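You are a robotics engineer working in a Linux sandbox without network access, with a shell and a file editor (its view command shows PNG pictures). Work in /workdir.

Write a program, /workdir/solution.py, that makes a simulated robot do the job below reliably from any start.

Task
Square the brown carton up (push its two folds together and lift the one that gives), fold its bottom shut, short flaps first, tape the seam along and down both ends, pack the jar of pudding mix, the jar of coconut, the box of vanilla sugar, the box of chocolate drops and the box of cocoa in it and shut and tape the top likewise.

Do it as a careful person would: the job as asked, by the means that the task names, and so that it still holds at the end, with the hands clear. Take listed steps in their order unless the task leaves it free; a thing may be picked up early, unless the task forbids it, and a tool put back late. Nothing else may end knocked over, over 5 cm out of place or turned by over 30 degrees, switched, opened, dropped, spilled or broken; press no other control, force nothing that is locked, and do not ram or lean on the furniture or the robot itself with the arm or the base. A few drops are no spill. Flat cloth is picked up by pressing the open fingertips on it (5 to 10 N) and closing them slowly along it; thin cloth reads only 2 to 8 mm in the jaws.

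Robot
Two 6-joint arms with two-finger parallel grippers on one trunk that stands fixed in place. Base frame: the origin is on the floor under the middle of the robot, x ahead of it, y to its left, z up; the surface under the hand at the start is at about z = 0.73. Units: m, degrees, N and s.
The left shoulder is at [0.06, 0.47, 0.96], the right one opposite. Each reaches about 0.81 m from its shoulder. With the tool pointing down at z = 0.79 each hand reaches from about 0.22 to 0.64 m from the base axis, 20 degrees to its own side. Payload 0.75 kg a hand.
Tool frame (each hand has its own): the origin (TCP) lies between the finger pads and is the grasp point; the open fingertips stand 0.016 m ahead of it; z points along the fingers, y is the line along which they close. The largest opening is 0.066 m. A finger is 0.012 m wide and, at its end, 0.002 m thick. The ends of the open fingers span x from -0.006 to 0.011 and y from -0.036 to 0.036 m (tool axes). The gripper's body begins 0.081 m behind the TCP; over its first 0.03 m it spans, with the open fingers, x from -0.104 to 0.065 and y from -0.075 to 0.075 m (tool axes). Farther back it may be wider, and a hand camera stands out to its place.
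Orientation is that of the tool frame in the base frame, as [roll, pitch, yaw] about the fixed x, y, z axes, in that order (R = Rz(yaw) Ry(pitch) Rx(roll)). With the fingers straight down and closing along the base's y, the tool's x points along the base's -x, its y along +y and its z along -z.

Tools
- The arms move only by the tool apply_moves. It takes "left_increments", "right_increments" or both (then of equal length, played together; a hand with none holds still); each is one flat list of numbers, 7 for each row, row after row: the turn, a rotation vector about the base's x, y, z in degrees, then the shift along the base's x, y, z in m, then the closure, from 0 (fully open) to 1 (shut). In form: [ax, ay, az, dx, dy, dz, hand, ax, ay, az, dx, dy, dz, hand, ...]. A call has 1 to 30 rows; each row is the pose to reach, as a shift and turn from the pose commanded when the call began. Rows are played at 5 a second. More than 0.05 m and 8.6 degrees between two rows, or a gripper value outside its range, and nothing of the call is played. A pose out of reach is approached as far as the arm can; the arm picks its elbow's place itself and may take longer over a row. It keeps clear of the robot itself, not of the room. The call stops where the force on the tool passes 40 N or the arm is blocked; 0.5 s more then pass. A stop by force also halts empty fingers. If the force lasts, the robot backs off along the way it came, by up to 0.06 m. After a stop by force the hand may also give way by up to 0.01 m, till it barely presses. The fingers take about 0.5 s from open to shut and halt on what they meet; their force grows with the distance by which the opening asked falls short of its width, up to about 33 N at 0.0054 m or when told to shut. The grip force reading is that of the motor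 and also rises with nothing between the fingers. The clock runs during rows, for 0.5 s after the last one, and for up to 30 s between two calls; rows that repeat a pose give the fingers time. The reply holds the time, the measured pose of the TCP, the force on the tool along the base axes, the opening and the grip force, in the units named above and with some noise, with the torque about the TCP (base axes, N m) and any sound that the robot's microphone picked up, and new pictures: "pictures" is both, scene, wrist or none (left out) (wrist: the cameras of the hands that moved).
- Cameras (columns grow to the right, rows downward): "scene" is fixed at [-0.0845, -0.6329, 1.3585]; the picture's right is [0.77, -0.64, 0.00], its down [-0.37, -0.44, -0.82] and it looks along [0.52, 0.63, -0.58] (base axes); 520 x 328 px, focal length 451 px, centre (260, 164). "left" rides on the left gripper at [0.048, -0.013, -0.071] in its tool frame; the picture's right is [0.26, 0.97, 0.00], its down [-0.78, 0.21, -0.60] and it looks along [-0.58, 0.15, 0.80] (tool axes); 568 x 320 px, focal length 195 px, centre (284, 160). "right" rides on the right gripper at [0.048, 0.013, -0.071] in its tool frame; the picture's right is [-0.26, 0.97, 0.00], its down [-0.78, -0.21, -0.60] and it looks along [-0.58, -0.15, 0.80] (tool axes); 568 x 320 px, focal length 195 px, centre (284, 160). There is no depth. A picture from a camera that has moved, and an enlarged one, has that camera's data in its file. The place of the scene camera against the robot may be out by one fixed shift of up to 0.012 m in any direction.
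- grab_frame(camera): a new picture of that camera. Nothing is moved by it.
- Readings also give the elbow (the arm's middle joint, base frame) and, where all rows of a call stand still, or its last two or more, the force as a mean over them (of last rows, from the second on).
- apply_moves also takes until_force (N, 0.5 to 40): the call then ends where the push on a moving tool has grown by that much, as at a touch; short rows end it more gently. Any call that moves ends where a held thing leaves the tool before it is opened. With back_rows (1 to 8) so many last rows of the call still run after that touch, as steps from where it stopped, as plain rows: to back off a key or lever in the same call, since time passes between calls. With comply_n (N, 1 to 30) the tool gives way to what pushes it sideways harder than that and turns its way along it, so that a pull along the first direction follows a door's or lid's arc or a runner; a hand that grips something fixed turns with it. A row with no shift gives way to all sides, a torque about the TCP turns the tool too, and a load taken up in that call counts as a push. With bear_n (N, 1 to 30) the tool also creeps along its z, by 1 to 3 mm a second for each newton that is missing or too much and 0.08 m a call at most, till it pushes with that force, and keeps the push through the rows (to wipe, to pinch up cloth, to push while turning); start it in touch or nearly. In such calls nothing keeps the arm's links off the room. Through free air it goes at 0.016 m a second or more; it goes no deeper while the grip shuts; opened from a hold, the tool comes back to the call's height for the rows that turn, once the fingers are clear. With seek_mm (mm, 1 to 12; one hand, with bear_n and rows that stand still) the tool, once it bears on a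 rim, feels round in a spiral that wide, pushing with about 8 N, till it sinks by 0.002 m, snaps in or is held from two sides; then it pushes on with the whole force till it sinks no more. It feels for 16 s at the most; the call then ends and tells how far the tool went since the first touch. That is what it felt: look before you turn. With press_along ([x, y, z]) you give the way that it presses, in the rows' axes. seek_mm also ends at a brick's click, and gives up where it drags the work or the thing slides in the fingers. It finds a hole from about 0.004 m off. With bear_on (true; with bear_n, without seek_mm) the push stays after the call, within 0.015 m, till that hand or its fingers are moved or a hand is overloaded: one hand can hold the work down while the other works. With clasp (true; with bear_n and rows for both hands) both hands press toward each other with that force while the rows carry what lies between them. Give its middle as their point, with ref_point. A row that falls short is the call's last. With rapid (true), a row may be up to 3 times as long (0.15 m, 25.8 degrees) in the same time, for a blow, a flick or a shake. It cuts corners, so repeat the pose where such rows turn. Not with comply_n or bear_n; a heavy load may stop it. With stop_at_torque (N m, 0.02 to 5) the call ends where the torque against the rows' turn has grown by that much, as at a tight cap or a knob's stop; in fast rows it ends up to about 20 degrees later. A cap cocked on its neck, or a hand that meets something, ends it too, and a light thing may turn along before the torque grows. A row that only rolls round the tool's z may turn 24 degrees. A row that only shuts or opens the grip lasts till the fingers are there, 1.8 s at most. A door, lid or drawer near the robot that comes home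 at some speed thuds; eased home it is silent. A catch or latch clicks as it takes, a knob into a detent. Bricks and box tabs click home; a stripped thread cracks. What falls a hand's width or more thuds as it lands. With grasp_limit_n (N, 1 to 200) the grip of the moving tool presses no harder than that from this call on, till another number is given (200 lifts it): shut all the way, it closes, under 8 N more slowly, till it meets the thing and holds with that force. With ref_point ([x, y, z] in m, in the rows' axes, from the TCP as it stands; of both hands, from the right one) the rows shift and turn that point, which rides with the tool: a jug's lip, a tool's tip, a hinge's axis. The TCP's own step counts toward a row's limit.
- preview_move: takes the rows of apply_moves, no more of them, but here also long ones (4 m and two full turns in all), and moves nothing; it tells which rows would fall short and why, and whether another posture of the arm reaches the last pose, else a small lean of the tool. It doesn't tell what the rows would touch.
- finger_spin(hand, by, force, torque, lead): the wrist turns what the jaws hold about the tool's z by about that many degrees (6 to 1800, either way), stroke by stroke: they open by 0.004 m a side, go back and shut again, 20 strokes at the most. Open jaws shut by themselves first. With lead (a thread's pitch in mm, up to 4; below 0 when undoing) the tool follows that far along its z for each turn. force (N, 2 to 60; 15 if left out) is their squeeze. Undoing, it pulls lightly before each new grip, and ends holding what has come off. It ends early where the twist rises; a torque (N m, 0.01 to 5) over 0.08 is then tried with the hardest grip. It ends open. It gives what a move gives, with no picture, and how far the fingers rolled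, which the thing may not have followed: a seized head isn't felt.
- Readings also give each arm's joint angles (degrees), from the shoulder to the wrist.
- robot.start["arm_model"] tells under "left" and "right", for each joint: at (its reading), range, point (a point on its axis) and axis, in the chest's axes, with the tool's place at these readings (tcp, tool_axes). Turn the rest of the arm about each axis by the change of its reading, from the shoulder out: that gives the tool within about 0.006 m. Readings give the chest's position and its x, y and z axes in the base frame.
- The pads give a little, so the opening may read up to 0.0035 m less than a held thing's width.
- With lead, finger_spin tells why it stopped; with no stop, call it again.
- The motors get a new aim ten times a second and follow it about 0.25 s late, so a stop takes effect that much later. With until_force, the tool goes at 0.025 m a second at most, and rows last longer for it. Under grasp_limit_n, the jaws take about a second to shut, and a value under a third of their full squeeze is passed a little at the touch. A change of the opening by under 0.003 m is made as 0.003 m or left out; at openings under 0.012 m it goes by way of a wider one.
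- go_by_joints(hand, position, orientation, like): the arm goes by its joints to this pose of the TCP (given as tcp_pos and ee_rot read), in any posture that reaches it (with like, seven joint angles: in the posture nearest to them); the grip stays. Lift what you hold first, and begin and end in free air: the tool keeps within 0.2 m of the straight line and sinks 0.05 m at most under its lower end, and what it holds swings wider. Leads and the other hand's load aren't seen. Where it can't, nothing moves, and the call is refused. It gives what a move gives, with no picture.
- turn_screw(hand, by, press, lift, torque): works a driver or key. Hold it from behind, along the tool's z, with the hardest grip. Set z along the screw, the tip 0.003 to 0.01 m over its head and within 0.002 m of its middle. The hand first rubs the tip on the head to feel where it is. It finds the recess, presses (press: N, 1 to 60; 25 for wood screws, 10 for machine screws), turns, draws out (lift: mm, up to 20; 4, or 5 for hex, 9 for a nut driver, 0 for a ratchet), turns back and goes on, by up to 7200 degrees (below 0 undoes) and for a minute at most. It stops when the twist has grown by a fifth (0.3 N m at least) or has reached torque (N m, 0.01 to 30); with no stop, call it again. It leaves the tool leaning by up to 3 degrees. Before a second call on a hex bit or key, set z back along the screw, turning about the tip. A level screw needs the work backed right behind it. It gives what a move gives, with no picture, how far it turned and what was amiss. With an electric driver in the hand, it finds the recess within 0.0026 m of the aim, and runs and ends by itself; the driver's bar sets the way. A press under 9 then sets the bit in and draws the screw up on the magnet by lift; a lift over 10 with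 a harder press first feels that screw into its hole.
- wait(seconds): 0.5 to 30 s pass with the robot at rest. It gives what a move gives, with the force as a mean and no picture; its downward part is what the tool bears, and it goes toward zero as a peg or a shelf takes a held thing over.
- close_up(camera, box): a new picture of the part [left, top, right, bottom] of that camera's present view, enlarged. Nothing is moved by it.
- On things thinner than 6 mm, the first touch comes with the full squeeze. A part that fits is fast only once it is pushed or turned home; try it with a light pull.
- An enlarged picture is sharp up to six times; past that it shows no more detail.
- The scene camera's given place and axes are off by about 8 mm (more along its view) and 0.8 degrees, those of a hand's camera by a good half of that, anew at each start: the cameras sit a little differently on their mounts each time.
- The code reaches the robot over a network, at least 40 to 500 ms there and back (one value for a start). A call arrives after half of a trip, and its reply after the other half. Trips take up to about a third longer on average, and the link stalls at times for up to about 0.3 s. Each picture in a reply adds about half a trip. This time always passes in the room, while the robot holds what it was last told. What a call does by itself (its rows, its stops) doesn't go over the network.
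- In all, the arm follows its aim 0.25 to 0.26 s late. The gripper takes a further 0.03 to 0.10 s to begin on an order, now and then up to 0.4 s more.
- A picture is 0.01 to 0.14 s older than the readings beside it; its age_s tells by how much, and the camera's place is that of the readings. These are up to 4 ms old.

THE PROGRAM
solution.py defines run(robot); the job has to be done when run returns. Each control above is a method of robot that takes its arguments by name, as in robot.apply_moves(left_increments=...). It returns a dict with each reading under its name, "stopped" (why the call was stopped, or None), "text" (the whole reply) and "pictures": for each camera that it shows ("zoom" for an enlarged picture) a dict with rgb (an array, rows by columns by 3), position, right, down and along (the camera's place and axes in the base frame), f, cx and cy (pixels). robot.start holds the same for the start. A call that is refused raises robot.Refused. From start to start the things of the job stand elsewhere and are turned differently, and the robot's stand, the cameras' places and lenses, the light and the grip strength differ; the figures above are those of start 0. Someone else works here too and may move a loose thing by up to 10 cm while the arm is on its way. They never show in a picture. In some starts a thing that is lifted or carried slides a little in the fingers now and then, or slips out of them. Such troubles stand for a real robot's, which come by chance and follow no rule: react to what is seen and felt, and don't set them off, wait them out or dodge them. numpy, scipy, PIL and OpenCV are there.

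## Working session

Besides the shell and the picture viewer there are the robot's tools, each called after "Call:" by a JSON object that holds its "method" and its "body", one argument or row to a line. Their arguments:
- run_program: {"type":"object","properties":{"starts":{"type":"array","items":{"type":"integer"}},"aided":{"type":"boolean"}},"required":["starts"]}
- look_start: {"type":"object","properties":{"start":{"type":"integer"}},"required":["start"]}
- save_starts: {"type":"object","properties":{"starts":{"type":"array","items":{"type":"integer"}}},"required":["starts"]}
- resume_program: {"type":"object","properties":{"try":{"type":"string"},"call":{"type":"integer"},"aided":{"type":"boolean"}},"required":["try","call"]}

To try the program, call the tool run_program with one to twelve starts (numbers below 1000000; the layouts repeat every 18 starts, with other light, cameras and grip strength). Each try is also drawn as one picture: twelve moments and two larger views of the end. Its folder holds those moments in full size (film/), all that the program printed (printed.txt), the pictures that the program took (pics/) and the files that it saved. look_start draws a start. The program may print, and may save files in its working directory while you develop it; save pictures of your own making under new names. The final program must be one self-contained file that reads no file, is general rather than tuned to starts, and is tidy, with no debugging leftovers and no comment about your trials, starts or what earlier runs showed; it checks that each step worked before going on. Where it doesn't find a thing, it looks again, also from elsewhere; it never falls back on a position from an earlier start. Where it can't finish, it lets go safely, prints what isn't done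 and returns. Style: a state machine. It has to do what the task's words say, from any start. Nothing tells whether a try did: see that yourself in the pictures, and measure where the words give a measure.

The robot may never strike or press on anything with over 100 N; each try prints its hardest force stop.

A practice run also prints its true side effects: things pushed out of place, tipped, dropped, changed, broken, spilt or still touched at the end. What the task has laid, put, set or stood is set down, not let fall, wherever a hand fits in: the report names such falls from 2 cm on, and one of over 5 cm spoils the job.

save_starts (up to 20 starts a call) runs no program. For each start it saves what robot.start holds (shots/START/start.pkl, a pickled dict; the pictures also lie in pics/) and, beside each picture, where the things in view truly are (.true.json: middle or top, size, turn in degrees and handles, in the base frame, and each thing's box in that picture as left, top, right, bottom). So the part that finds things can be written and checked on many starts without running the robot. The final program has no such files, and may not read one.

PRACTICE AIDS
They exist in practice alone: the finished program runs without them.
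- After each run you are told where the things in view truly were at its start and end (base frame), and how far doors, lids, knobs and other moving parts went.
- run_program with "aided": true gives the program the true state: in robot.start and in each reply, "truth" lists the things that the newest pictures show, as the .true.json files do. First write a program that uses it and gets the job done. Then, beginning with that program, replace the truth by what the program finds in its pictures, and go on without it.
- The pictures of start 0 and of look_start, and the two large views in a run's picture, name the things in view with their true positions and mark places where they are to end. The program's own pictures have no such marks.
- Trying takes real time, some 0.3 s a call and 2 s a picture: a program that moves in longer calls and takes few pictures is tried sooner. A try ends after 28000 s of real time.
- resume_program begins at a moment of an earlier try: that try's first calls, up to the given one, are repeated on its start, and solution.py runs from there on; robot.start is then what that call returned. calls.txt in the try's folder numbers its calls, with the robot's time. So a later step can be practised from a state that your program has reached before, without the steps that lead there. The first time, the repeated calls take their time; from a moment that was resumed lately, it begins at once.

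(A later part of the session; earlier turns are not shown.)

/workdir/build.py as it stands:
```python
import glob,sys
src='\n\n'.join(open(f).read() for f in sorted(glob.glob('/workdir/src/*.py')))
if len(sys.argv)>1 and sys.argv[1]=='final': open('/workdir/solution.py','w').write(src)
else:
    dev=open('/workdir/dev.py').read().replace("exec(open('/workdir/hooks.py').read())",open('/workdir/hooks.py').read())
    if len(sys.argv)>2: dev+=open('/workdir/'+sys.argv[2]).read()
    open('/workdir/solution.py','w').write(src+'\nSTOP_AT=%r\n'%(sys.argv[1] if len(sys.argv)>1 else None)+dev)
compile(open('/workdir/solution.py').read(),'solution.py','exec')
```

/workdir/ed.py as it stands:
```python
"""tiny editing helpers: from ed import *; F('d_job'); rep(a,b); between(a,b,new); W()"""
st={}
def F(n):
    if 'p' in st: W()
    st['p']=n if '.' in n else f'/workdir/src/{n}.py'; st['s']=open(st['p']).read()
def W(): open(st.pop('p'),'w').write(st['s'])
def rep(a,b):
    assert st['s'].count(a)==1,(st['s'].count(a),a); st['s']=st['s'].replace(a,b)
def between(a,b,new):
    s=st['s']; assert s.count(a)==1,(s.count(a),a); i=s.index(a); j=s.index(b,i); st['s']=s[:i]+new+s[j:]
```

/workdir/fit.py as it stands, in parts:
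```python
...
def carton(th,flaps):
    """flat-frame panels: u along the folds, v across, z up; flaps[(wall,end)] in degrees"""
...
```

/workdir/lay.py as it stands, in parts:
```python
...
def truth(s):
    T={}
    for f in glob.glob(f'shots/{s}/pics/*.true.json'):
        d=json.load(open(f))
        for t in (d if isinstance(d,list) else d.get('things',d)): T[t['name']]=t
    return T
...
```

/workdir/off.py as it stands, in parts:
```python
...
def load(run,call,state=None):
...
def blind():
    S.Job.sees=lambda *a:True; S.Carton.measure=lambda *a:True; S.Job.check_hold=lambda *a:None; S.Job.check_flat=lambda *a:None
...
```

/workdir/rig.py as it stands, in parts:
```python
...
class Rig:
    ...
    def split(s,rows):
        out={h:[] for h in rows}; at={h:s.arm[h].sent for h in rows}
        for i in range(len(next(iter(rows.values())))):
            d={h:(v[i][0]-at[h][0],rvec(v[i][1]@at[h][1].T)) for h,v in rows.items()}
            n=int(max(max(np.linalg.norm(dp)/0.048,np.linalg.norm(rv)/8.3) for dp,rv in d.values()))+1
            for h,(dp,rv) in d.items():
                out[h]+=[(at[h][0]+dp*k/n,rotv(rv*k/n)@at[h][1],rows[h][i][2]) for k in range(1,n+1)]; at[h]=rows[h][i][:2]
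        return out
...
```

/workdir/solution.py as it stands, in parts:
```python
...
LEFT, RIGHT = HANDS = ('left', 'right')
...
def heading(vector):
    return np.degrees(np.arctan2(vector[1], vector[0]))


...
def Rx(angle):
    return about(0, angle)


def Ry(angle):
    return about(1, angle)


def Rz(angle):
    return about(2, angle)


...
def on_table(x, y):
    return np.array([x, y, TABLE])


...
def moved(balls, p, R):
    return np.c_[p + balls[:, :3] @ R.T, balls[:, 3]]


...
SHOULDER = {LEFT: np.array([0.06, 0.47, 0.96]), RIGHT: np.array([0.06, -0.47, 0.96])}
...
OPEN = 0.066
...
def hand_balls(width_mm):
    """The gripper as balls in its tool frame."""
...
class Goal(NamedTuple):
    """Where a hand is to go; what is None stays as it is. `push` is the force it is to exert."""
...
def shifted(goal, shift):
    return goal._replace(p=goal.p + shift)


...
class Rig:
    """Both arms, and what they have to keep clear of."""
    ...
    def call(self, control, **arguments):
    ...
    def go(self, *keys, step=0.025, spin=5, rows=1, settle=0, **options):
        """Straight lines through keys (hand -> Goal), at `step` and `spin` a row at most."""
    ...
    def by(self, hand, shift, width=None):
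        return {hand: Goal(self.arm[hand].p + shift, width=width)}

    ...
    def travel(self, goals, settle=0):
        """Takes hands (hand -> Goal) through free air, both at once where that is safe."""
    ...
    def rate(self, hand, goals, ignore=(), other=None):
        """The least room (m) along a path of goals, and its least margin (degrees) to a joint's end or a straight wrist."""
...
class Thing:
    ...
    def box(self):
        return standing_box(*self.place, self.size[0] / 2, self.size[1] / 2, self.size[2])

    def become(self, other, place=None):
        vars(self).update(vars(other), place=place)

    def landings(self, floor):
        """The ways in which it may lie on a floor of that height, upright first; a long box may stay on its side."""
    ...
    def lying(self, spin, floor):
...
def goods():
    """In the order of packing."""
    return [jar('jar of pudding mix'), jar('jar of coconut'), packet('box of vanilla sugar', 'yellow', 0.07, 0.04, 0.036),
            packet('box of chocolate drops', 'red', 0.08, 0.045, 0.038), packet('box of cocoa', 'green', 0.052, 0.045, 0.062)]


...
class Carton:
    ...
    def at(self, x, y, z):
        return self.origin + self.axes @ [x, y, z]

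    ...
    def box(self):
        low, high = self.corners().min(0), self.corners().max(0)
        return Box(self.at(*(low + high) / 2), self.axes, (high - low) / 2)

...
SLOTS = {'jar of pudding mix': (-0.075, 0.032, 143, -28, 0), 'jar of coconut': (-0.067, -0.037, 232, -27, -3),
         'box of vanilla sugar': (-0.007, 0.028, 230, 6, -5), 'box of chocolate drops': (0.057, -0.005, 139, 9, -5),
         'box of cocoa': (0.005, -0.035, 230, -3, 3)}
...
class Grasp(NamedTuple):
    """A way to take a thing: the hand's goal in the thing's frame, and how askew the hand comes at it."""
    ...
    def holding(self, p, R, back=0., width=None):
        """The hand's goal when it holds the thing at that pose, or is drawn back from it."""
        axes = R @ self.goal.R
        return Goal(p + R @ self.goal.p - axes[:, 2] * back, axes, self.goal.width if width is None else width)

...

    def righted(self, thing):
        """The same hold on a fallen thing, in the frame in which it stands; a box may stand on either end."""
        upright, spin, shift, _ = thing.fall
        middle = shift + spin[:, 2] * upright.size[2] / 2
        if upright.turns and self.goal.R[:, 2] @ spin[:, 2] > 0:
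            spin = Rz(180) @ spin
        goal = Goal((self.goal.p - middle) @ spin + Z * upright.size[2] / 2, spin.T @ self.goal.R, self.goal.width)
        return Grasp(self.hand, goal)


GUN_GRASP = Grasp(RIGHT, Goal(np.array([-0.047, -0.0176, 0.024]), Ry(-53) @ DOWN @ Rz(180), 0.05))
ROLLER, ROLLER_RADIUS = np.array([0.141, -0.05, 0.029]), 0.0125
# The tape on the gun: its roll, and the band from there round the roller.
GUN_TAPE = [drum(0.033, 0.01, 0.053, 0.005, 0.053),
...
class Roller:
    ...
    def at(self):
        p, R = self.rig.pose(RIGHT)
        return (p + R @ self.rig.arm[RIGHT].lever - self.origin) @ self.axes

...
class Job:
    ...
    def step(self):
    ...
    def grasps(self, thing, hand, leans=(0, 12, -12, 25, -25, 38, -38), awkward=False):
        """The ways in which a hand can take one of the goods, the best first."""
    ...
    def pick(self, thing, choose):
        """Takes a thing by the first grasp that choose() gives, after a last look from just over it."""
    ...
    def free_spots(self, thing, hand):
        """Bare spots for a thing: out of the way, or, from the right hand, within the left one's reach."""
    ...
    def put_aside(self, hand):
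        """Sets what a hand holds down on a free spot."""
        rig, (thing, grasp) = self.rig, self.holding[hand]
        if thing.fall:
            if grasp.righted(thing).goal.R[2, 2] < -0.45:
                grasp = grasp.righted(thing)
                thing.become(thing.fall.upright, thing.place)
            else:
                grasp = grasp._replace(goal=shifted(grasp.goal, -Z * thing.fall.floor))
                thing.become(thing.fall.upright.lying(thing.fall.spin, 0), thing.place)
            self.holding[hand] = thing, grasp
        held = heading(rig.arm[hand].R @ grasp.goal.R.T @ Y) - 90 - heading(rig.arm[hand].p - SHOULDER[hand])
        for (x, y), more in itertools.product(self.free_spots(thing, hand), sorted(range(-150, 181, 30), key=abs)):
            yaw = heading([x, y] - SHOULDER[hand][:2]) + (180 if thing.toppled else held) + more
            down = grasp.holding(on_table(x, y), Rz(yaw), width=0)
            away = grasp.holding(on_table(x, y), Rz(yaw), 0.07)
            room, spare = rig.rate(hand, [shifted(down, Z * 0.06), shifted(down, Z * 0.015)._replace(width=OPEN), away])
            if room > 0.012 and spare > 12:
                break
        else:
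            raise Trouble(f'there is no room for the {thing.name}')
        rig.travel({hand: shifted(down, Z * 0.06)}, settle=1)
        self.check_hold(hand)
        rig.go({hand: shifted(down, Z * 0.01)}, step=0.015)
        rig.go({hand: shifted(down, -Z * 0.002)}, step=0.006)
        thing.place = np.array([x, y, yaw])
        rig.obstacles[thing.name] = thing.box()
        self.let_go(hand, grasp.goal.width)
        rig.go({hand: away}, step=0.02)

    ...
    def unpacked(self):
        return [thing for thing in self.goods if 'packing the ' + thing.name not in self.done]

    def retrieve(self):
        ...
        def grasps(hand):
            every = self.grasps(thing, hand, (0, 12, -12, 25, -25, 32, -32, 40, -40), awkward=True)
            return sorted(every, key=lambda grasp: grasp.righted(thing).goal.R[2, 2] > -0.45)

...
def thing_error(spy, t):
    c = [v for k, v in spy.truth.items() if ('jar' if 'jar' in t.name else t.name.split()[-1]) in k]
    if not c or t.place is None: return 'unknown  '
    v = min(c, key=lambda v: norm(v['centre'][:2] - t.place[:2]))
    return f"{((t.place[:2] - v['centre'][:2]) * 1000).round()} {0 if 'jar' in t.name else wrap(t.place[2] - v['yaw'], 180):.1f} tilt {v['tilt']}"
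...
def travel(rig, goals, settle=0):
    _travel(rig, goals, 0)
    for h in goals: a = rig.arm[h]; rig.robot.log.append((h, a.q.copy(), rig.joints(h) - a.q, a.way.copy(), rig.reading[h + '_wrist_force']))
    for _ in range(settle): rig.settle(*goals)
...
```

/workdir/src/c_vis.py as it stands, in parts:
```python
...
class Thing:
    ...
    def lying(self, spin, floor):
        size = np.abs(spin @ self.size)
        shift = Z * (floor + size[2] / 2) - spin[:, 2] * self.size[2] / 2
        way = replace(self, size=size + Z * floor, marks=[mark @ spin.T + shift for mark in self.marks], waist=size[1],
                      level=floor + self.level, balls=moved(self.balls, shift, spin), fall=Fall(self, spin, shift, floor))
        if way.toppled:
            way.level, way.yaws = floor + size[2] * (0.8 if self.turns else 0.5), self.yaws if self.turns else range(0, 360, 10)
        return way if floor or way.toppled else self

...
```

```bash
cd /workdir && cat > e1.py <<'E'
from ed import *
F('d_job')
between('''    def righted(self, thing):''','''

GUN_GRASP''','''    def righted(self, thing):
        """The same hold on a fallen thing when that stands again, a box on either end; None if the hand can't stand it."""
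        upright, spin, shift, _ = thing.fall
        middle = shift + spin[:, 2] * upright.size[2] / 2
        if upright.turns and self.goal.R[:, 2] @ spin[:, 2] > 0:
            spin = Rz(180) @ spin
        p, R = (self.goal.p - middle) @ spin + Z * upright.size[2] / 2, spin.T @ self.goal.R
        lowest = (moved(hand_balls(66), p, R) @ [0, 0, 1, -1]).min()
        return Grasp(self.hand, Goal(p, R, self.goal.width)) if R[2, 2] < -0.45 and lowest > 0.006 else None
''')
between('''        if thing.fall:
            if grasp.righted''','''            down = grasp.holding(on_table(x, y)''','''        if thing.fall:
            upright, spin, _, floor = thing.fall
            righted = grasp.righted(thing)
            thing.become(upright if righted else upright.lying(spin, 0), thing.place)
            grasp = righted or grasp._replace(goal=shifted(grasp.goal, -Z * floor))
            self.holding[hand] = thing, grasp
        held = heading(rig.arm[hand].R[:, 1]) - heading(grasp.goal.R[:, 1]) - heading(rig.arm[hand].p - SHOULDER[hand])
        options = itertools.product(self.free_spots(thing, hand), sorted(range(-150, 181, 30), key=abs))
        for (x, y), more in sorted(options, key=lambda option: abs(option[1]) > 60):
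            yaw = heading([x, y] - SHOULDER[hand][:2]) + (180 if thing.toppled else held) + more
''')
rep('''        """Sets what a hand holds down on a free spot."""''','''        """Sets what a hand holds down on a free spot: upright if it can, else with its top toward the robot."""''')
rep("key=lambda grasp: grasp.righted(thing).goal.R[2, 2] > -0.45)","key=lambda grasp: grasp.righted(thing) is None)")
W()
E
python e1.py && cat > exp.py <<'E'

def experiment(job):
    rig = job.rig; spy = rig.robot
    while job.state != 'position': job.step()
    dice = np.random.default_rng(int(abs(job.gun.place[0]) * 1e4))
    for thing in job.goods:
        print('=====', thing.name, spy.n)
        try:
            grasp = job.pick(thing, lambda: job.grasps(thing, LEFT, (25, -25, 38, -38)) or job.grasps(thing, LEFT))
            roll = thing.turns and dice.uniform() < 0.5
            for (x, y), yaw, sign in itertools.product(job.free_spots(thing, LEFT), dice.permutation(range(0, 360, 30)), (1, -1)):
                R = Rz(yaw) @ (Rx(58 * sign) if roll else Ry(78 * sign))
                goal = grasp.holding(on_table(x, y) + Z * 0.075 - R[:, 2] * thing.size[2] / 2, R, width=0)
                room, spare = rig.rate(LEFT, [goal])
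                if room > 0.012 and spare > 15: break
            else: print('no way to topple'); job.put_aside(LEFT); continue
            rig.travel({LEFT: goal}); rig.grip(LEFT, OPEN); rig.arm[LEFT].load = np.zeros((0, 4)); rig.go(rig.by(LEFT, Z * 0.05)); rig.grip(LEFT, 0)
        except Trouble as e: print('setup', e)
        job.state, job.resume = 'recover', 'pack'
        for _ in range(7):
            job.step()
            if job.state == 'pack':
                if not thing.fall: break
                job.state = 'retrieve'
            if job.state == 'finish': break
        rig.call('grab_frame', camera='scene'); t = spy.truth[thing.name]
        print('RESULT', thing.name, job.state, 'fall' if thing.fall else 'up', thing.size, thing_error(spy, thing), t['centre'], spy.n - t['at'])
        job.done.add('packing the ' + thing.name)
    job.state = None
E
python build.py None exp.py && cat > t64.py <<'E'
from off import *
from solution import *
blind()
for l in open('runs/082_start35/log.txt'):
    if l.startswith('== pack'): n=int(l.split()[3]); break
for i,(k,floor) in itertools.product(range(5),((1,0),(2,0),(0,0.007),(1,0.007))):
    job=load('082_start35',n); rig=job.rig; thing=job.goods[i]
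    ways=thing.landings(floor)
    if k>=len(ways): continue
    for o in job.goods[:i]:
        a,nn,yaw=SLOTS[o.name][:3]; o.place=np.r_[job.carton.at(a,nn,0)[:2],job.carton.yaw+yaw]; job.done.add('packing the '+o.name); rig.obstacles.pop(o.name)
    a,nn,yaw=SLOTS[thing.name][:3]
    thing.become(ways[k], np.r_[job.carton.at(a*0.9,nn*0.9,0)[:2],job.carton.yaw+yaw+10] if floor else thing.place+[0,0,40]); rig.obstacles[thing.name]=thing.box()
    grip=Rig.grip; rig.grip=lambda h,w,**o:(grip(rig,h,w or thing.waist),)[0]
    job.state='pack'; t=time.time(); seq=[]
    while thing.fall and thing in job.unpacked() and len(seq)<8 and job.state!='finish': job.step(); seq.append(job.state)
    print('>>',thing.name,k,floor,seq,'packed' if thing not in job.unpacked() else '',round(time.time()-t,1))
E
python t64.py 2>&1 | grep -vE "^   (grip|best|sees)" | cut -c1-200
```

```text
retrieve: can't multiply sequence by non-int of type 'numpy.bool'
CRASH Traceback (most recent call last):
  File "/workdir/solution.py", line 2216, in <genexpr>
    hand = next((hand for hand in HANDS if grasps(hand)), None)
                                           ~~~~~~^^^^^^
  File "/workdir/solution.py", line 2206, in grasps
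    every = self.grasps(thing, hand, (0, 12, -12, 25, -25, 32, -32, 40, -40), awkward=True)
  File "/workdir/solution.py", line 1501, in grasps
    lines, tilts, leans = lines + (90, 270) * (length < 0.055), (0, 10, -10, 20, -20), leans + (50, -50, 60, -60)
                                  ~~~~~~~~~~^~~~~~~~~~~~~~~~~~
TypeError: can't multiply sequence by non-int of type 'numpy.bool'

retrieve: can't multiply sequence by non-int of type 'numpy.bool'
CRASH Traceback (most recent call last):
  File "/workdir/solution.py", line 2216, in <genexpr>
    hand = next((hand for hand in HANDS if grasps(hand)), None)
                                           ~~~~~~^^^^^^
  File "/workdir/solution.py", line 2206, in grasps
    every = self.grasps(thing, hand, (0, 12, -12, 25, -25, 32, -32, 40, -40), awkward=True)
  File "/workdir/solution.py", line 1501, in grasps
    lines, tilts, leans = lines + (90, 270) * (length < 0.055), (0, 10, -10, 20, -20), leans + (50, -50, 60, -60)
                                  ~~~~~~~~~~^~~~~~~~~~~~~~~~~~
TypeError: can't multiply sequence by non-int of type 'numpy.bool'

retrieve: can't multiply sequence by non-int of type 'numpy.bool'
CRASH Traceback (most recent call last):
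  File "/workdir/solution.py", line 2216, in <genexpr>
    hand = next((hand for hand in HANDS if grasps(hand)), None)
                                           ~~~~~~^^^^^^
  File "/workdir/solution.py", line 2206, in grasps
    every = self.grasps(thing, hand, (0, 12, -12, 25, -25, 32, -32, 40, -40), awkward=True)
  File "/workdir/solution.py", line 1501, in grasps
    lines, tilts, leans = lines + (90, 270) * (length < 0.055), (0, 10, -10, 20, -20), leans + (50, -50, 60, -60)
                                  ~~~~~~~~~~^~~~~~~~~~~~~~~~~~
TypeError: can't multiply sequence by non-int of type 'numpy.bool'

>> jar of pudding mix 1 0 ['retrieve', 'recover', 'pack', 'retrieve', 'recover', 'pack', 'retrieve', 'recover']  0.0
retrieve: can't multiply sequence by non-int of type 'numpy.bool'
CRASH Traceback (most recent call last):
  File "/workdir/solution.py", line 2216, in <genexpr>
    hand = next((hand for hand in HANDS if grasps(hand)), None)
                                           ~~~~~~^^^^^^
  File "/workdir/solution.py", line 2206, in grasps
    every = self.grasps(thing, hand, (0, 12, -12, 25, -25, 32, -32, 40, -40), awkward=True)
  File "/workdir/solution.py", line 1501, in grasps
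    lines, tilts, leans = lines + (90, 270) * (length < 0.055), (0, 10, -10, 20, -20), leans + (50, -50, 60, -60)
                                  ~~~~~~~~~~^~~~~~~~~~~~~~~~~~
TypeError: can't multiply sequence by non-int of type 'numpy.bool'

retrieve: can't multiply sequence by non-int of type 'numpy.bool'
CRASH Traceback (most recent call last):
  File "/workdir/solution.py", line 2216, in <genexpr>
    hand = next((hand for hand in HANDS if grasps(hand)), None)
                                           ~~~~~~^^^^^^
  File "/workdir/solution.py", line 2206, in grasps
    every = self.grasps(thing, hand, (0, 12, -12, 25, -25, 32, -32, 40, -40), awkward=True)
  File "/workdir/solution.py", line 1501, in grasps
    lines, tilts, leans = lines + (90, 270) * (length < 0.055), (0, 10, -10, 20, -20), leans + (50, -50, 60, -60)
                                  ~~~~~~~~~~^~~~~~~~~~~~~~~~~~
TypeError: can't multiply sequence by non-int of type 'numpy.bool'

retrieve: can't multiply sequence by non-int of type 'numpy.bool'
CRASH Traceback (most recent call last):
  File "/workdir/solution.py", line 2216, in <genexpr>
    hand = next((hand for hand in HANDS if grasps(hand)), None)
                                           ~~~~~~^^^^^^
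  File "/workdir/solution.py", line 2206, in grasps
    every = self.grasps(thing, hand, (0, 12, -12, 25, -25, 32, -32, 40, -40), awkward=True)
  File "/workdir/solution.py", line 1501, in grasps
    lines, tilts, leans = lines + (90, 270) * (length < 0.055), (0, 10, -10, 20, -20), leans + (50, -50, 60, -60)
                                  ~~~~~~~~~~^~~~~~~~~~~~~~~~~~
TypeError: can't multiply sequence by non-int of type 'numpy.bool'

>> jar of pudding mix 0 0.007 ['retrieve', 'recover', 'pack', 'retrieve', 'recover', 'pack', 'retrieve', 'recover']  0.1
retrieve: can't multiply sequence by non-int of type 'numpy.bool'
CRASH Traceback (most recent call last):
  File "/workdir/solution.py", line 2216, in <genexpr>
    hand = next((hand for hand in HANDS if grasps(hand)), None)
                                           ~~~~~~^^^^^^
  File "/workdir/solution.py", line 2206, in grasps
    every = self.grasps(thing, hand, (0, 12, -12, 25, -25, 32, -32, 40, -40), awkward=True)
  File "/workdir/solution.py", line 1501, in grasps
    lines, tilts, leans = lines + (90, 270) * (length < 0.055), (0, 10, -10, 20, -20), leans + (50, -50, 60, -60)
                                  ~~~~~~~~~~^~~~~~~~~~~~~~~~~~
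TypeError: can't multiply sequence by non-int of type 'numpy.bool'

retrieve: can't multiply sequence by non-int of type 'numpy.bool'
CRASH Traceback (most recent call last):
  File "/workdir/solution.py", line 2216, in <genexpr>
    hand = next((hand for hand in HANDS if grasps(hand)), None)
                                           ~~~~~~^^^^^^
  File "/workdir/solution.py", line 2206, in grasps
    every = self.grasps(thing, hand, (0, 12, -12, 25, -25, 32, -32, 40, -40), awkward=True)
  File "/workdir/solution.py", line 1501, in grasps
    lines, tilts, leans = lines + (90, 270) * (length < 0.055), (0, 10, -10, 20, -20), leans + (50, -50, 60, -60)
                                  ~~~~~~~~~~^~~~~~~~~~~~~~~~~~
TypeError: can't multiply sequence by non-int of type 'numpy.bool'

retrieve: can't multiply sequence by non-int of type 'numpy.bool'
CRASH Traceback (most recent call last):
  File "/workdir/solution.py", line 2216, in <genexpr>
    hand = next((hand for hand in HANDS if grasps(hand)), None)
                                           ~~~~~~^^^^^^
  File "/workdir/solution.py", line 2206, in grasps
    every = self.grasps(thing, hand, (0, 12, -12, 25, -25, 32, -32, 40, -40), awkward=True)
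  File "/workdir/solution.py", line 1501, in grasps
    lines, tilts, leans = lines + (90, 270) * (length < 0.055), (0, 10, -10, 20, -20), leans + (50, -50, 60, -60)
                                  ~~~~~~~~~~^~~~~~~~~~~~~~~~~~
TypeError: can't multiply sequence by non-int of type 'numpy.bool'

>> jar of pudding mix 1 0.007 ['retrieve', 'recover', 'pack', 'retrieve', 'recover', 'pack', 'retrieve', 'recover']  0.1
retrieve: can't multiply sequence by non-int of type 'numpy.bool'
CRASH Traceback (most recent call last):
  File "/workdir/solution.py", line 2216, in <genexpr>
    hand = next((hand for hand in HANDS if grasps(hand)), None)
                                           ~~~~~~^^^^^^
  File "/workdir/solution.py", line 2206, in grasps
    every = self.grasps(thing, hand, (0, 12, -12, 25, -25, 32, -32, 40, -40), awkward=True)
  File "/workdir/solution.py", line 1501, in grasps
    lines, tilts, leans = lines + (90, 270) * (length < 0.055), (0, 10, -10, 20, -20), leans + (50, -50, 60, -60)
                                  ~~~~~~~~~~^~~~~~~~~~~~~~~~~~
TypeError: can't multiply sequence by non-int of type 'numpy.bool'

retrieve: can't multiply sequence by non-int of type 'numpy.bool'
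CRASH Traceback (most recent call last):
  File "/workdir/solution.py", line 2216, in <genexpr>
    hand = next((hand for hand in HANDS if grasps(hand)), None)
                                           ~~~~~~^^^^^^
  File "/workdir/solution.py", line 2206, in grasps
    every = self.grasps(thing, hand, (0, 12, -12, 25, -25, 32, -32, 40, -40), awkward=True)
  File "/workdir/solution.py", line 1501, in grasps
    lines, tilts, leans = lines + (90, 270) * (length < 0.055), (0, 10, -10, 20, -20), leans + (50, -50, 60, -60)
                                  ~~~~~~~~~~^~~~~~~~~~~~~~~~~~
TypeError: can't multiply sequence by non-int of type 'numpy.bool'

retrieve: can't multiply sequence by non-int of type 'numpy.bool'
CRASH Traceback (most recent call last):
  File "/workdir/solution.py", line 2216, in <genexpr>
    hand = next((hand for hand in HANDS if grasps(hand)), None)
                                           ~~~~~~^^^^^^
  File "/workdir/solution.py", line 2206, in grasps
    every = self.grasps(thing, hand, (0, 12, -12, 25, -25, 32, -32, 40, -40), awkward=True)
  File "/workdir/solution.py", line 1501, in grasps
    lines, tilts, leans = lines + (90, 270) * (length < 0.055), (0, 10, -10, 20, -20), leans + (50, -50, 60, -60)
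                                  ~~~~~~~~~~^~~~~~~~~~~~~~~~~~
TypeError: can't multiply sequence by non-int of type 'numpy.bool'

>> jar of coconut 1 0 ['retrieve', 'recover', 'pack', 'retrieve', 'recover', 'pack', 'retrieve', 'recover']  0.0
retrieve: can't multiply sequence by non-int of type 'numpy.bool'
CRASH Traceback (most recent call last):
  File "/workdir/solution.py", line 2216, in <genexpr>
    hand = next((hand for hand in HANDS if grasps(hand)), None)
                                           ~~~~~~^^^^^^
  File "/workdir/solution.py", line 2206, in grasps
    every = self.grasps(thing, hand, (0, 12, -12, 25, -25, 32, -32, 40, -40), awkward=True)
  File "/workdir/solution.py", line 1501, in grasps
    lines, tilts, leans = lines + (90, 270) * (length < 0.055), (0, 10, -10, 20, -20), leans + (50, -50, 60, -60)
                                  ~~~~~~~~~~^~~~~~~~~~~~~~~~~~
TypeError: can't multiply sequence by non-int of type 'numpy.bool'

retrieve: can't multiply sequence by non-int of type 'numpy.bool'
CRASH Traceback (most recent call last):
  File "/workdir/solution.py", line 2216, in <genexpr>
    hand = next((hand for hand in HANDS if grasps(hand)), None)
                                           ~~~~~~^^^^^^
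  File "/workdir/solution.py", line 2206, in grasps
    every = self.grasps(thing, hand, (0, 12, -12, 25, -25, 32, -32, 40, -40), awkward=True)
  File "/workdir/solution.py", line 1501, in grasps
    lines, tilts, leans = lines + (90, 270) * (length < 0.055), (0, 10, -10, 20, -20), leans + (50, -50, 60, -60)
                                  ~~~~~~~~~~^~~~~~~~~~~~~~~~~~
TypeError: can't multiply sequence by non-int of type 'numpy.bool'

retrieve: can't multiply sequence by non-int of type 'numpy.bool'
CRASH Traceback (most recent call last):
  File "/workdir/solution.py", line 2216, in <genexpr>
    hand = next((hand for hand in HANDS if grasps(hand)), None)
                                           ~~~~~~^^^^^^
  File "/workdir/solution.py", line 2206, in grasps
    every = self.grasps(thing, hand, (0, 12, -12, 25, -25, 32, -32, 40, -40), awkward=True)
  File "/workdir/solution.py", line 1501, in grasps
    lines, tilts, leans = lines + (90, 270) * (length < 0.055), (0, 10, -10, 20, -20), leans + (50, -50, 60, -60)
                                  ~~~~~~~~~~^~~~~~~~~~~~~~~~~~
TypeError: can't multiply sequence by non-int of type 'numpy.bool'

>> jar of coconut 0 0.007 ['retrieve', 'recover', 'pack', 'retrieve', 'recover', 'pack', 'retrieve', 'recover']  0.1
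retrieve: can't multiply sequence by non-int of type 'numpy.bool'
CRASH Traceback (most recent call last):
  File "/workdir/solution.py", line 2216, in <genexpr>
    hand = next((hand for hand in HANDS if grasps(hand)), None)
                                           ~~~~~~^^^^^^
  File "/workdir/solution.py", line 2206, in grasps
    every = self.grasps(thing, hand, (0, 12, -12, 25, -25, 32, -32, 40, -40), awkward=True)
  File "/workdir/solution.py", line 1501, in grasps
    lines, tilts, leans = lines + (90, 270) * (length < 0.055), (0, 10, -10, 20, -20), leans + (50, -50, 60, -60)
                                  ~~~~~~~~~~^~~~~~~~~~~~~~~~~~
TypeError: can't multiply sequence by non-int of type 'numpy.bool'

retrieve: can't multiply sequence by non-int of type 'numpy.bool'
CRASH Traceback (most recent call last):
  File "/workdir/solution.py", line 2216, in <genexpr>
    hand = next((hand for hand in HANDS if grasps(hand)), None)
                                           ~~~~~~^^^^^^
  File "/workdir/solution.py", line 2206, in grasps
    every = self.grasps(thing, hand, (0, 12, -12, 25, -25, 32, -32, 40, -40), awkward=True)
  File "/workdir/solution.py", line 1501, in grasps
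    lines, tilts, leans = lines + (90, 270) * (length < 0.055), (0, 10, -10, 20, -20), leans + (50, -50, 60, -60)
                                  ~~~~~~~~~~^~~~~~~~~~~~~~~~~~
TypeError: can't multiply sequence by non-int of type 'numpy.bool'

retrieve: can't multiply sequence by non-int of type 'numpy.bool'
CRASH Traceback (most recent call last):
  File "/workdir/solution.py", line 2216, in <genexpr>
    hand = next((hand for hand in HANDS if grasps(hand)), None)
                                           ~~~~~~^^^^^^
  File "/workdir/solution.py", line 2206, in grasps
    every = self.grasps(thing, hand, (0, 12, -12, 25, -25, 32, -32, 40, -40), awkward=True)
  File "/workdir/solution.py", line 1501, in grasps
    lines, tilts, leans = lines + (90, 270) * (length < 0.055), (0, 10, -10, 20, -20), leans + (50, -50, 60, -60)
                                  ~~~~~~~~~~^~~~~~~~~~~~~~~~~~
TypeError: can't multiply sequence by non-int of type 'numpy.bool'

>> jar of coconut 1 0.007 ['retrieve', 'recover', 'pack', 'retrieve', 'recover', 'pack', 'retrieve', 'recover']  0.1
retrieve: can't multiply sequence by non-int of type 'numpy.bool'
CRASH Traceback (most recent call last):
  File "/workdir/solution.py", line 2216, in <genexpr>
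    hand = next((hand for hand in HANDS if grasps(hand)), None)
                                           ~~~~~~^^^^^^
  File "/workdir/solution.py", line 2206, in grasps
    every = self.grasps(thing, hand, (0, 12, -12, 25, -25, 32, -32, 40, -40), awkward=True)
  File "/workdir/solution.py", line 1501, in grasps
    lines, tilts, leans = lines + (90, 270) * (length < 0.055), (0, 10, -10, 20, -20), leans + (50, -50, 60, -60)
                                  ~~~~~~~~~~^~~~~~~~~~~~~~~~~~
TypeError: can't multiply sequence by non-int of type 'numpy.bool'

retrieve: can't multiply sequence by non-int of type 'numpy.bool'
CRASH Traceback (most recent call last):
  File "/workdir/solution.py", line 2216, in <genexpr>
    hand = next((hand for hand in HANDS if grasps(hand)), None)
                                           ~~~~~~^^^^^^
  File "/workdir/solution.py", line 2206, in grasps
    every = self.grasps(thing, hand, (0, 12, -12, 25, -25, 32, -32, 40, -40), awkward=True)
  File "/workdir/solution.py", line 1501, in grasps
    lines, tilts, leans = lines + (90, 270) * (length < 0.055), (0, 10, -10, 20, -20), leans + (50, -50, 60, -60)
< truncated lines 244-353 >
...s(thing, hand, (0, 12, -12, 25, -25, 32, -32, 40, -40), awkward=True)
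  File "/workdir/solution.py", line 1501, in grasps
    lines, tilts, leans = lines + (90, 270) * (length < 0.055), (0, 10, -10, 20, -20), leans + (50, -50, 60, -60)
                                  ~~~~~~~~~~^~~~~~~~~~~~~~~~~~
TypeError: can't multiply sequence by non-int of type 'numpy.bool'

retrieve: can't multiply sequence by non-int of type 'numpy.bool'
CRASH Traceback (most recent call last):
  File "/workdir/solution.py", line 2216, in <genexpr>
    hand = next((hand for hand in HANDS if grasps(hand)), None)
                                           ~~~~~~^^^^^^
  File "/workdir/solution.py", line 2206, in grasps
    every = self.grasps(thing, hand, (0, 12, -12, 25, -25, 32, -32, 40, -40), awkward=True)
  File "/workdir/solution.py", line 1501, in grasps
    lines, tilts, leans = lines + (90, 270) * (length < 0.055), (0, 10, -10, 20, -20), leans + (50, -50, 60, -60)
                                  ~~~~~~~~~~^~~~~~~~~~~~~~~~~~
TypeError: can't multiply sequence by non-int of type 'numpy.bool'

>> box of chocolate drops 1 0 ['retrieve', 'recover', 'pack', 'retrieve', 'recover', 'pack', 'retrieve', 'recover']  0.0
>> box of chocolate drops 2 0 []  0.0
retrieve: can't multiply sequence by non-int of type 'numpy.bool'
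CRASH Traceback (most recent call last):
  File "/workdir/solution.py", line 2216, in <genexpr>
    hand = next((hand for hand in HANDS if grasps(hand)), None)
                                           ~~~~~~^^^^^^
  File "/workdir/solution.py", line 2206, in grasps
    every = self.grasps(thing, hand, (0, 12, -12, 25, -25, 32, -32, 40, -40), awkward=True)
  File "/workdir/solution.py", line 1501, in grasps
    lines, tilts, leans = lines + (90, 270) * (length < 0.055), (0, 10, -10, 20, -20), leans + (50, -50, 60, -60)
                                  ~~~~~~~~~~^~~~~~~~~~~~~~~~~~
TypeError: can't multiply sequence by non-int of type 'numpy.bool'

retrieve: can't multiply sequence by non-int of type 'numpy.bool'
CRASH Traceback (most recent call last):
  File "/workdir/solution.py", line 2216, in <genexpr>
    hand = next((hand for hand in HANDS if grasps(hand)), None)
                                           ~~~~~~^^^^^^
  File "/workdir/solution.py", line 2206, in grasps
    every = self.grasps(thing, hand, (0, 12, -12, 25, -25, 32, -32, 40, -40), awkward=True)
  File "/workdir/solution.py", line 1501, in grasps
    lines, tilts, leans = lines + (90, 270) * (length < 0.055), (0, 10, -10, 20, -20), leans + (50, -50, 60, -60)
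                                  ~~~~~~~~~~^~~~~~~~~~~~~~~~~~
TypeError: can't multiply sequence by non-int of type 'numpy.bool'

retrieve: can't multiply sequence by non-int of type 'numpy.bool'
CRASH Traceback (most recent call last):
  File "/workdir/solution.py", line 2216, in <genexpr>
    hand = next((hand for hand in HANDS if grasps(hand)), None)
                                           ~~~~~~^^^^^^
  File "/workdir/solution.py", line 2206, in grasps
    every = self.grasps(thing, hand, (0, 12, -12, 25, -25, 32, -32, 40, -40), awkward=True)
  File "/workdir/solution.py", line 1501, in grasps
    lines, tilts, leans = lines + (90, 270) * (length < 0.055), (0, 10, -10, 20, -20), leans + (50, -50, 60, -60)
                                  ~~~~~~~~~~^~~~~~~~~~~~~~~~~~
TypeError: can't multiply sequence by non-int of type 'numpy.bool'

>> box of chocolate drops 0 0.007 ['retrieve', 'recover', 'pack', 'retrieve', 'recover', 'pack', 'retrieve', 'recover']  0.1
retrieve: can't multiply sequence by non-int of type 'numpy.bool'
CRASH Traceback (most recent call last):
  File "/workdir/solution.py", line 2216, in <genexpr>
    hand = next((hand for hand in HANDS if grasps(hand)), None)
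                                           ~~~~~~^^^^^^
  File "/workdir/solution.py", line 2206, in grasps
    every = self.grasps(thing, hand, (0, 12, -12, 25, -25, 32, -32, 40, -40), awkward=True)
  File "/workdir/solution.py", line 1501, in grasps
    lines, tilts, leans = lines + (90, 270) * (length < 0.055), (0, 10, -10, 20, -20), leans + (50, -50, 60, -60)
                                  ~~~~~~~~~~^~~~~~~~~~~~~~~~~~
TypeError: can't multiply sequence by non-int of type 'numpy.bool'

retrieve: can't multiply sequence by non-int of type 'numpy.bool'
CRASH Traceback (most recent call last):
  File "/workdir/solution.py", line 2216, in <genexpr>
    hand = next((hand for hand in HANDS if grasps(hand)), None)
                                           ~~~~~~^^^^^^
  File "/workdir/solution.py", line 2206, in grasps
    every = self.grasps(thing, hand, (0, 12, -12, 25, -25, 32, -32, 40, -40), awkward=True)
  File "/workdir/solution.py", line 1501, in grasps
    lines, tilts, leans = lines + (90, 270) * (length < 0.055), (0, 10, -10, 20, -20), leans + (50, -50, 60, -60)
                                  ~~~~~~~~~~^~~~~~~~~~~~~~~~~~
TypeError: can't multiply sequence by non-int of type 'numpy.bool'

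retrieve: can't multiply sequence by non-int of type 'numpy.bool'
CRASH Traceback (most recent call last):
  File "/workdir/solution.py", line 2216, in <genexpr>
    hand = next((hand for hand in HANDS if grasps(hand)), None)
                                           ~~~~~~^^^^^^
  File "/workdir/solution.py", line 2206, in grasps
    every = self.grasps(thing, hand, (0, 12, -12, 25, -25, 32, -32, 40, -40), awkward=True)
  File "/workdir/solution.py", line 1501, in grasps
    lines, tilts, leans = lines + (90, 270) * (length < 0.055), (0, 10, -10, 20, -20), leans + (50, -50, 60, -60)
                                  ~~~~~~~~~~^~~~~~~~~~~~~~~~~~
TypeError: can't multiply sequence by non-int of type 'numpy.bool'

>> box of chocolate drops 1 0.007 ['retrieve', 'recover', 'pack', 'retrieve', 'recover', 'pack', 'retrieve', 'recover']  0.1
retrieve: can't multiply sequence by non-int of type 'numpy.bool'
CRASH Traceback (most recent call last):
  File "/workdir/solution.py", line 2216, in <genexpr>
    hand = next((hand for hand in HANDS if grasps(hand)), None)
                                           ~~~~~~^^^^^^
  File "/workdir/solution.py", line 2206, in grasps
    every = self.grasps(thing, hand, (0, 12, -12, 25, -25, 32, -32, 40, -40), awkward=True)
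  File "/workdir/solution.py", line 1501, in grasps
    lines, tilts, leans = lines + (90, 270) * (length < 0.055), (0, 10, -10, 20, -20), leans + (50, -50, 60, -60)
                                  ~~~~~~~~~~^~~~~~~~~~~~~~~~~~
TypeError: can't multiply sequence by non-int of type 'numpy.bool'

retrieve: can't multiply sequence by non-int of type 'numpy.bool'
CRASH Traceback (most recent call last):
  File "/workdir/solution.py", line 2216, in <genexpr>
    hand = next((hand for hand in HANDS if grasps(hand)), None)
                                           ~~~~~~^^^^^^
  File "/workdir/solution.py", line 2206, in grasps
    every = self.grasps(thing, hand, (0, 12, -12, 25, -25, 32, -32, 40, -40), awkward=True)
  File "/workdir/solution.py", line 1501, in grasps
    lines, tilts, leans = lines + (90, 270) * (length < 0.055), (0, 10, -10, 20, -20), leans + (50, -50, 60, -60)
                                  ~~~~~~~~~~^~~~~~~~~~~~~~~~~~
TypeError: can't multiply sequence by non-int of type 'numpy.bool'

retrieve: can't multiply sequence by non-int of type 'numpy.bool'
CRASH Traceback (most recent call last):
  File "/workdir/solution.py", line 2216, in <genexpr>
    hand = next((hand for hand in HANDS if grasps(hand)), None)
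                                           ~~~~~~^^^^^^
  File "/workdir/solution.py", line 2206, in grasps
    every = self.grasps(thing, hand, (0, 12, -12, 25, -25, 32, -32, 40, -40), awkward=True)
  File "/workdir/solution.py", line 1501, in grasps
    lines, tilts, leans = lines + (90, 270) * (length < 0.055), (0, 10, -10, 20, -20), leans + (50, -50, 60, -60)
                                  ~~~~~~~~~~^~~~~~~~~~~~~~~~~~
TypeError: can't multiply sequence by non-int of type 'numpy.bool'

>> box of cocoa 1 0 ['retrieve', 'recover', 'pack', 'retrieve', 'recover', 'pack', 'retrieve', 'recover']  0.0
retrieve: can't multiply sequence by non-int of type 'numpy.bool'
CRASH Traceback (most recent call last):
  File "/workdir/solution.py", line 2216, in <genexpr>
    hand = next((hand for hand in HANDS if grasps(hand)), None)
                                           ~~~~~~^^^^^^
  File "/workdir/solution.py", line 2206, in grasps
    every = self.grasps(thing, hand, (0, 12, -12, 25, -25, 32, -32, 40, -40), awkward=True)
  File "/workdir/solution.py", line 1501, in grasps
    lines, tilts, leans = lines + (90, 270) * (length < 0.055), (0, 10, -10, 20, -20), leans + (50, -50, 60, -60)
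                                  ~~~~~~~~~~^~~~~~~~~~~~~~~~~~
TypeError: can't multiply sequence by non-int of type 'numpy.bool'

retrieve: can't multiply sequence by non-int of type 'numpy.bool'
CRASH Traceback (most recent call last):
  File "/workdir/solution.py", line 2216, in <genexpr>
    hand = next((hand for hand in HANDS if grasps(hand)), None)
                                           ~~~~~~^^^^^^
  File "/workdir/solution.py", line 2206, in grasps
    every = self.grasps(thing, hand, (0, 12, -12, 25, -25, 32, -32, 40, -40), awkward=True)
  File "/workdir/solution.py", line 1501, in grasps
    lines, tilts, leans = lines + (90, 270) * (length < 0.055), (0, 10, -10, 20, -20), leans + (50, -50, 60, -60)
                                  ~~~~~~~~~~^~~~~~~~~~~~~~~~~~
TypeError: can't multiply sequence by non-int of type 'numpy.bool'

retrieve: can't multiply sequence by non-int of type 'numpy.bool'
CRASH Traceback (most recent call last):
  File "/workdir/solution.py", line 2216, in <genexpr>
    hand = next((hand for hand in HANDS if grasps(hand)), None)
                                           ~~~~~~^^^^^^
  File "/workdir/solution.py", line 2206, in grasps
    every = self.grasps(thing, hand, (0, 12, -12, 25, -25, 32, -32, 40, -40), awkward=True)
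  File "/workdir/solution.py", line 1501, in grasps
    lines, tilts, leans = lines + (90, 270) * (length < 0.055), (0, 10, -10, 20, -20), leans + (50, -50, 60, -60)
                                  ~~~~~~~~~~^~~~~~~~~~~~~~~~~~
TypeError: can't multiply sequence by non-int of type 'numpy.bool'

>> box of cocoa 2 0 ['retrieve', 'recover', 'pack', 'retrieve', 'recover', 'pack', 'retrieve', 'recover']  0.0
retrieve: can't multiply sequence by non-int of type 'numpy.bool'
CRASH Traceback (most recent call last):
  File "/workdir/solution.py", line 2216, in <genexpr>
    hand = next((hand for hand in HANDS if grasps(hand)), None)
                                           ~~~~~~^^^^^^
  File "/workdir/solution.py", line 2206, in grasps
    every = self.grasps(thing, hand, (0, 12, -12, 25, -25, 32, -32, 40, -40), awkward=True)
  File "/workdir/solution.py", line 1501, in grasps
    lines, tilts, leans = lines + (90, 270) * (length < 0.055), (0, 10, -10, 20, -20), leans + (50, -50, 60, -60)
                                  ~~~~~~~~~~^~~~~~~~~~~~~~~~~~
TypeError: can't multiply sequence by non-int of type 'numpy.bool'

retrieve: can't multiply sequence by non-int of type 'numpy.bool'
CRASH Traceback (most recent call last):
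  File "/workdir/solution.py", line 2216, in <genexpr>
    hand = next((hand for hand in HANDS if grasps(hand)), None)
                                           ~~~~~~^^^^^^
  File "/workdir/solution.py", line 2206, in grasps
    every = self.grasps(thing, hand, (0, 12, -12, 25, -25, 32, -32, 40, -40), awkward=True)
  File "/workdir/solution.py", line 1501, in grasps
    lines, tilts, leans = lines + (90, 270) * (length < 0.055), (0, 10, -10, 20, -20), leans + (50, -50, 60, -60)
                                  ~~~~~~~~~~^~~~~~~~~~~~~~~~~~
TypeError: can't multiply sequence by non-int of type 'numpy.bool'

retrieve: can't multiply sequence by non-int of type 'numpy.bool'
CRASH Traceback (most recent call last):
  File "/workdir/solution.py", line 2216, in <genexpr>
    hand = next((hand for hand in HANDS if grasps(hand)), None)
                                           ~~~~~~^^^^^^
  File "/workdir/solution.py", line 2206, in grasps
    every = self.grasps(thing, hand, (0, 12, -12, 25, -25, 32, -32, 40, -40), awkward=True)
  File "/workdir/solution.py", line 1501, in grasps
    lines, tilts, leans = lines + (90, 270) * (length < 0.055), (0, 10, -10, 20, -20), leans + (50, -50, 60, -60)
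                                  ~~~~~~~~~~^~~~~~~~~~~~~~~~~~
TypeError: can't multiply sequence by non-int of type 'numpy.bool'

>> box of cocoa 0 0.007 ['retrieve', 'recover', 'pack', 'retrieve', 'recover', 'pack', 'retrieve', 'recover']  0.1
retrieve: can't multiply sequence by non-int of type 'numpy.bool'
CRASH Traceback (most recent call last):
  File "/workdir/solution.py", line 2216, in <genexpr>
    hand = next((hand for hand in HANDS if grasps(hand)), None)
                                           ~~~~~~^^^^^^
  File "/workdir/solution.py", line 2206, in grasps
    every = self.grasps(thing, hand, (0, 12, -12, 25, -25, 32, -32, 40, -40), awkward=True)
  File "/workdir/solution.py", line 1501, in grasps
    lines, tilts, leans = lines + (90, 270) * (length < 0.055), (0, 10, -10, 20, -20), leans + (50, -50, 60, -60)
                                  ~~~~~~~~~~^~~~~~~~~~~~~~~~~~
TypeError: can't multiply sequence by non-int of type 'numpy.bool'

retrieve: can't multiply sequence by non-int of type 'numpy.bool'
CRASH Traceback (most recent call last):
  File "/workdir/solution.py", line 2216, in <genexpr>
    hand = next((hand for hand in HANDS if grasps(hand)), None)
                                           ~~~~~~^^^^^^
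  File "/workdir/solution.py", line 2206, in grasps
    every = self.grasps(thing, hand, (0, 12, -12, 25, -25, 32, -32, 40, -40), awkward=True)
  File "/workdir/solution.py", line 1501, in grasps
    lines, tilts, leans = lines + (90, 270) * (length < 0.055), (0, 10, -10, 20, -20), leans + (50, -50, 60, -60)
                                  ~~~~~~~~~~^~~~~~~~~~~~~~~~~~
TypeError: can't multiply sequence by non-int of type 'numpy.bool'

retrieve: can't multiply sequence by non-int of type 'numpy.bool'
CRASH Traceback (most recent call last):
  File "/workdir/solution.py", line 2216, in <genexpr>
    hand = next((hand for hand in HANDS if grasps(hand)), None)
                                           ~~~~~~^^^^^^
  File "/workdir/solution.py", line 2206, in grasps
    every = self.grasps(thing, hand, (0, 12, -12, 25, -25, 32, -32, 40, -40), awkward=True)
  File "/workdir/solution.py", line 1501, in grasps
    lines, tilts, leans = lines + (90, 270) * (length < 0.055), (0, 10, -10, 20, -20), leans + (50, -50, 60, -60)
                                  ~~~~~~~~~~^~~~~~~~~~~~~~~~~~
TypeError: can't multiply sequence by non-int of type 'numpy.bool'

>> box of cocoa 1 0.007 ['retrieve', 'recover', 'pack', 'retrieve', 'recover', 'pack', 'retrieve', 'recover']  0.1
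```

```bash
cd /workdir
cat > e1.py <<'E'
from ed import *
F('c_vis')
rep("size=size + Z * floor, marks","size=(size + Z * floor).tolist(), marks")
W()
E
python e1.py && python build.py None exp.py && python t64.py 2>&1 | grep -vE "^   (grip|best|sees)" | sed "s/'//g" | cut -c1-150 | head -30
```

```text
>> jar of pudding mix 1 0 [retrieve, pack]  1.7
>> jar of pudding mix 0 0.007 [retrieve, pack]  0.5
>> jar of pudding mix 1 0.007 [retrieve, pack, retrieve, pack]  2.5
>> jar of coconut 1 0 [retrieve, pack]  1.6
>> jar of coconut 0 0.007 [retrieve, pack]  0.6
>> jar of coconut 1 0.007 [retrieve, pack, retrieve, pack]  2.6
>> box of vanilla sugar 1 0 [retrieve, pack]  3.0
>> box of vanilla sugar 2 0 []  0.0
>> box of vanilla sugar 0 0.007 [retrieve, pack]  1.4
>> box of vanilla sugar 1 0.007 [retrieve, pack, retrieve, pack, retrieve, pack, retrieve, pack]  11.1
>> box of chocolate drops 1 0 [retrieve, pack]  2.9
>> box of chocolate drops 2 0 []  0.0
>> box of chocolate drops 0 0.007 [retrieve, pack]  1.5
>> box of chocolate drops 1 0.007 [retrieve, pack, retrieve, pack]  5.4
>> box of cocoa 1 0 [retrieve, pack]  1.7
>> box of cocoa 2 0 [retrieve, pack]  1.7
>> box of cocoa 0 0.007 [retrieve, pack]  2.8
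>> box of cocoa 1 0.007 [retrieve, pack, retrieve, pack]  3.1
```

```bash
cd /workdir && cat > t65.py <<'E'
from off import *
from solution import *
for l in open('runs/082_start35/log.txt'):
    if l.startswith('== pack'): n=int(l.split()[3]); break
job=load('082_start35',n); rig=job.rig
rig.obstacles={'carton':rig.obstacles['carton']}
for i in (0,2):
  thing=job.goods[i]; way=thing.landings(0)[1]
  for x,y in ((0.33,0.38),(0.42,0.3),(0.5,0.45)):
    s=''
    for more in range(0,360 if i==0 else 180,30):
        thing.become(way,np.array([x,y,heading([x,y]-SHOULDER[LEFT][:2])+more]))
        g=[g for g in job.grasps(thing,LEFT,(32,-32,40,-40),True) if g.righted(thing)]
        s+=f' {more}:{g[0].cost:.0f}' if g else f' {more}:-'
    print(i,x,y,s)
E
python t65.py 2>&1 | head
```

```text
0 0.33 0.38  0:32 30:37 60:42 90:47 120:54 150:74 180:121 210:132 240:69 270:47 300:74 330:37
0 0.42 0.3  0:44 30:44 60:42 90:47 120:53 150:71 180:113 210:71 240:103 270:143 300:105 330:63
0 0.5 0.45  0:102 30:64 60:51 90:48 120:53 150:70 180:115 210:70 240:53 270:48 300:51 330:64
2 0.33 0.38  0:32 30:37 60:42 90:47 120:53 150:37
2 0.42 0.3  0:42 30:42 60:42 90:47 120:53 150:61
2 0.5 0.45  0:86 30:62 60:49 90:48 120:49 150:62
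```

```bash
cd /workdir && cat > e1.py <<'E'
from ed import *
F('d_job')
rep("(180 if thing.toppled else held)","(90 if thing.toppled else held)")
rep("upright if it can, else with its top toward the robot.","upright if it can, else so that it can be righted next time.")
W()
E
python e1.py && python build.py None exp.py && sed -i 's/^for i,(k,floor) in .*/for i,(k,floor) in itertools.product([2],[(1,0.007)]):/; s/job.step(); seq.append(job.state)/job.step(); seq.append(job.state); print(thing.place,thing.size,thing.toppled,thing.in_carton)/' t64.py && python t64.py 2>&1 | sed "s/'//g" | cut -c1-150 | head -14
```

```text
[  0.359   0.002 377.722] [0.036000000000000004, 0.04, 0.07700000000000001] True True
   grip #420 40.0 [-1.8  0.  -1.2] |  | lag [ 1. -1.  2.] [-2. -2.  5.] F 1 1
[ 0.362  0.34  66.71 ] [0.036000000000000004, 0.04, 0.07] True False
[ 0.362  0.34  66.71 ] [0.036000000000000004, 0.04, 0.07] True False
   grip #434 40.0 [ 0.4 -0.   0.5] |  | lag [-0. -1. -0.] [-2. -2.  5.] F 1 1
[ 0.442  0.6   77.44 ] (0.07, 0.04, 0.036) False False
>> box of vanilla sugar 1 0.007 [retrieve, pack, retrieve, pack]  5.4
```

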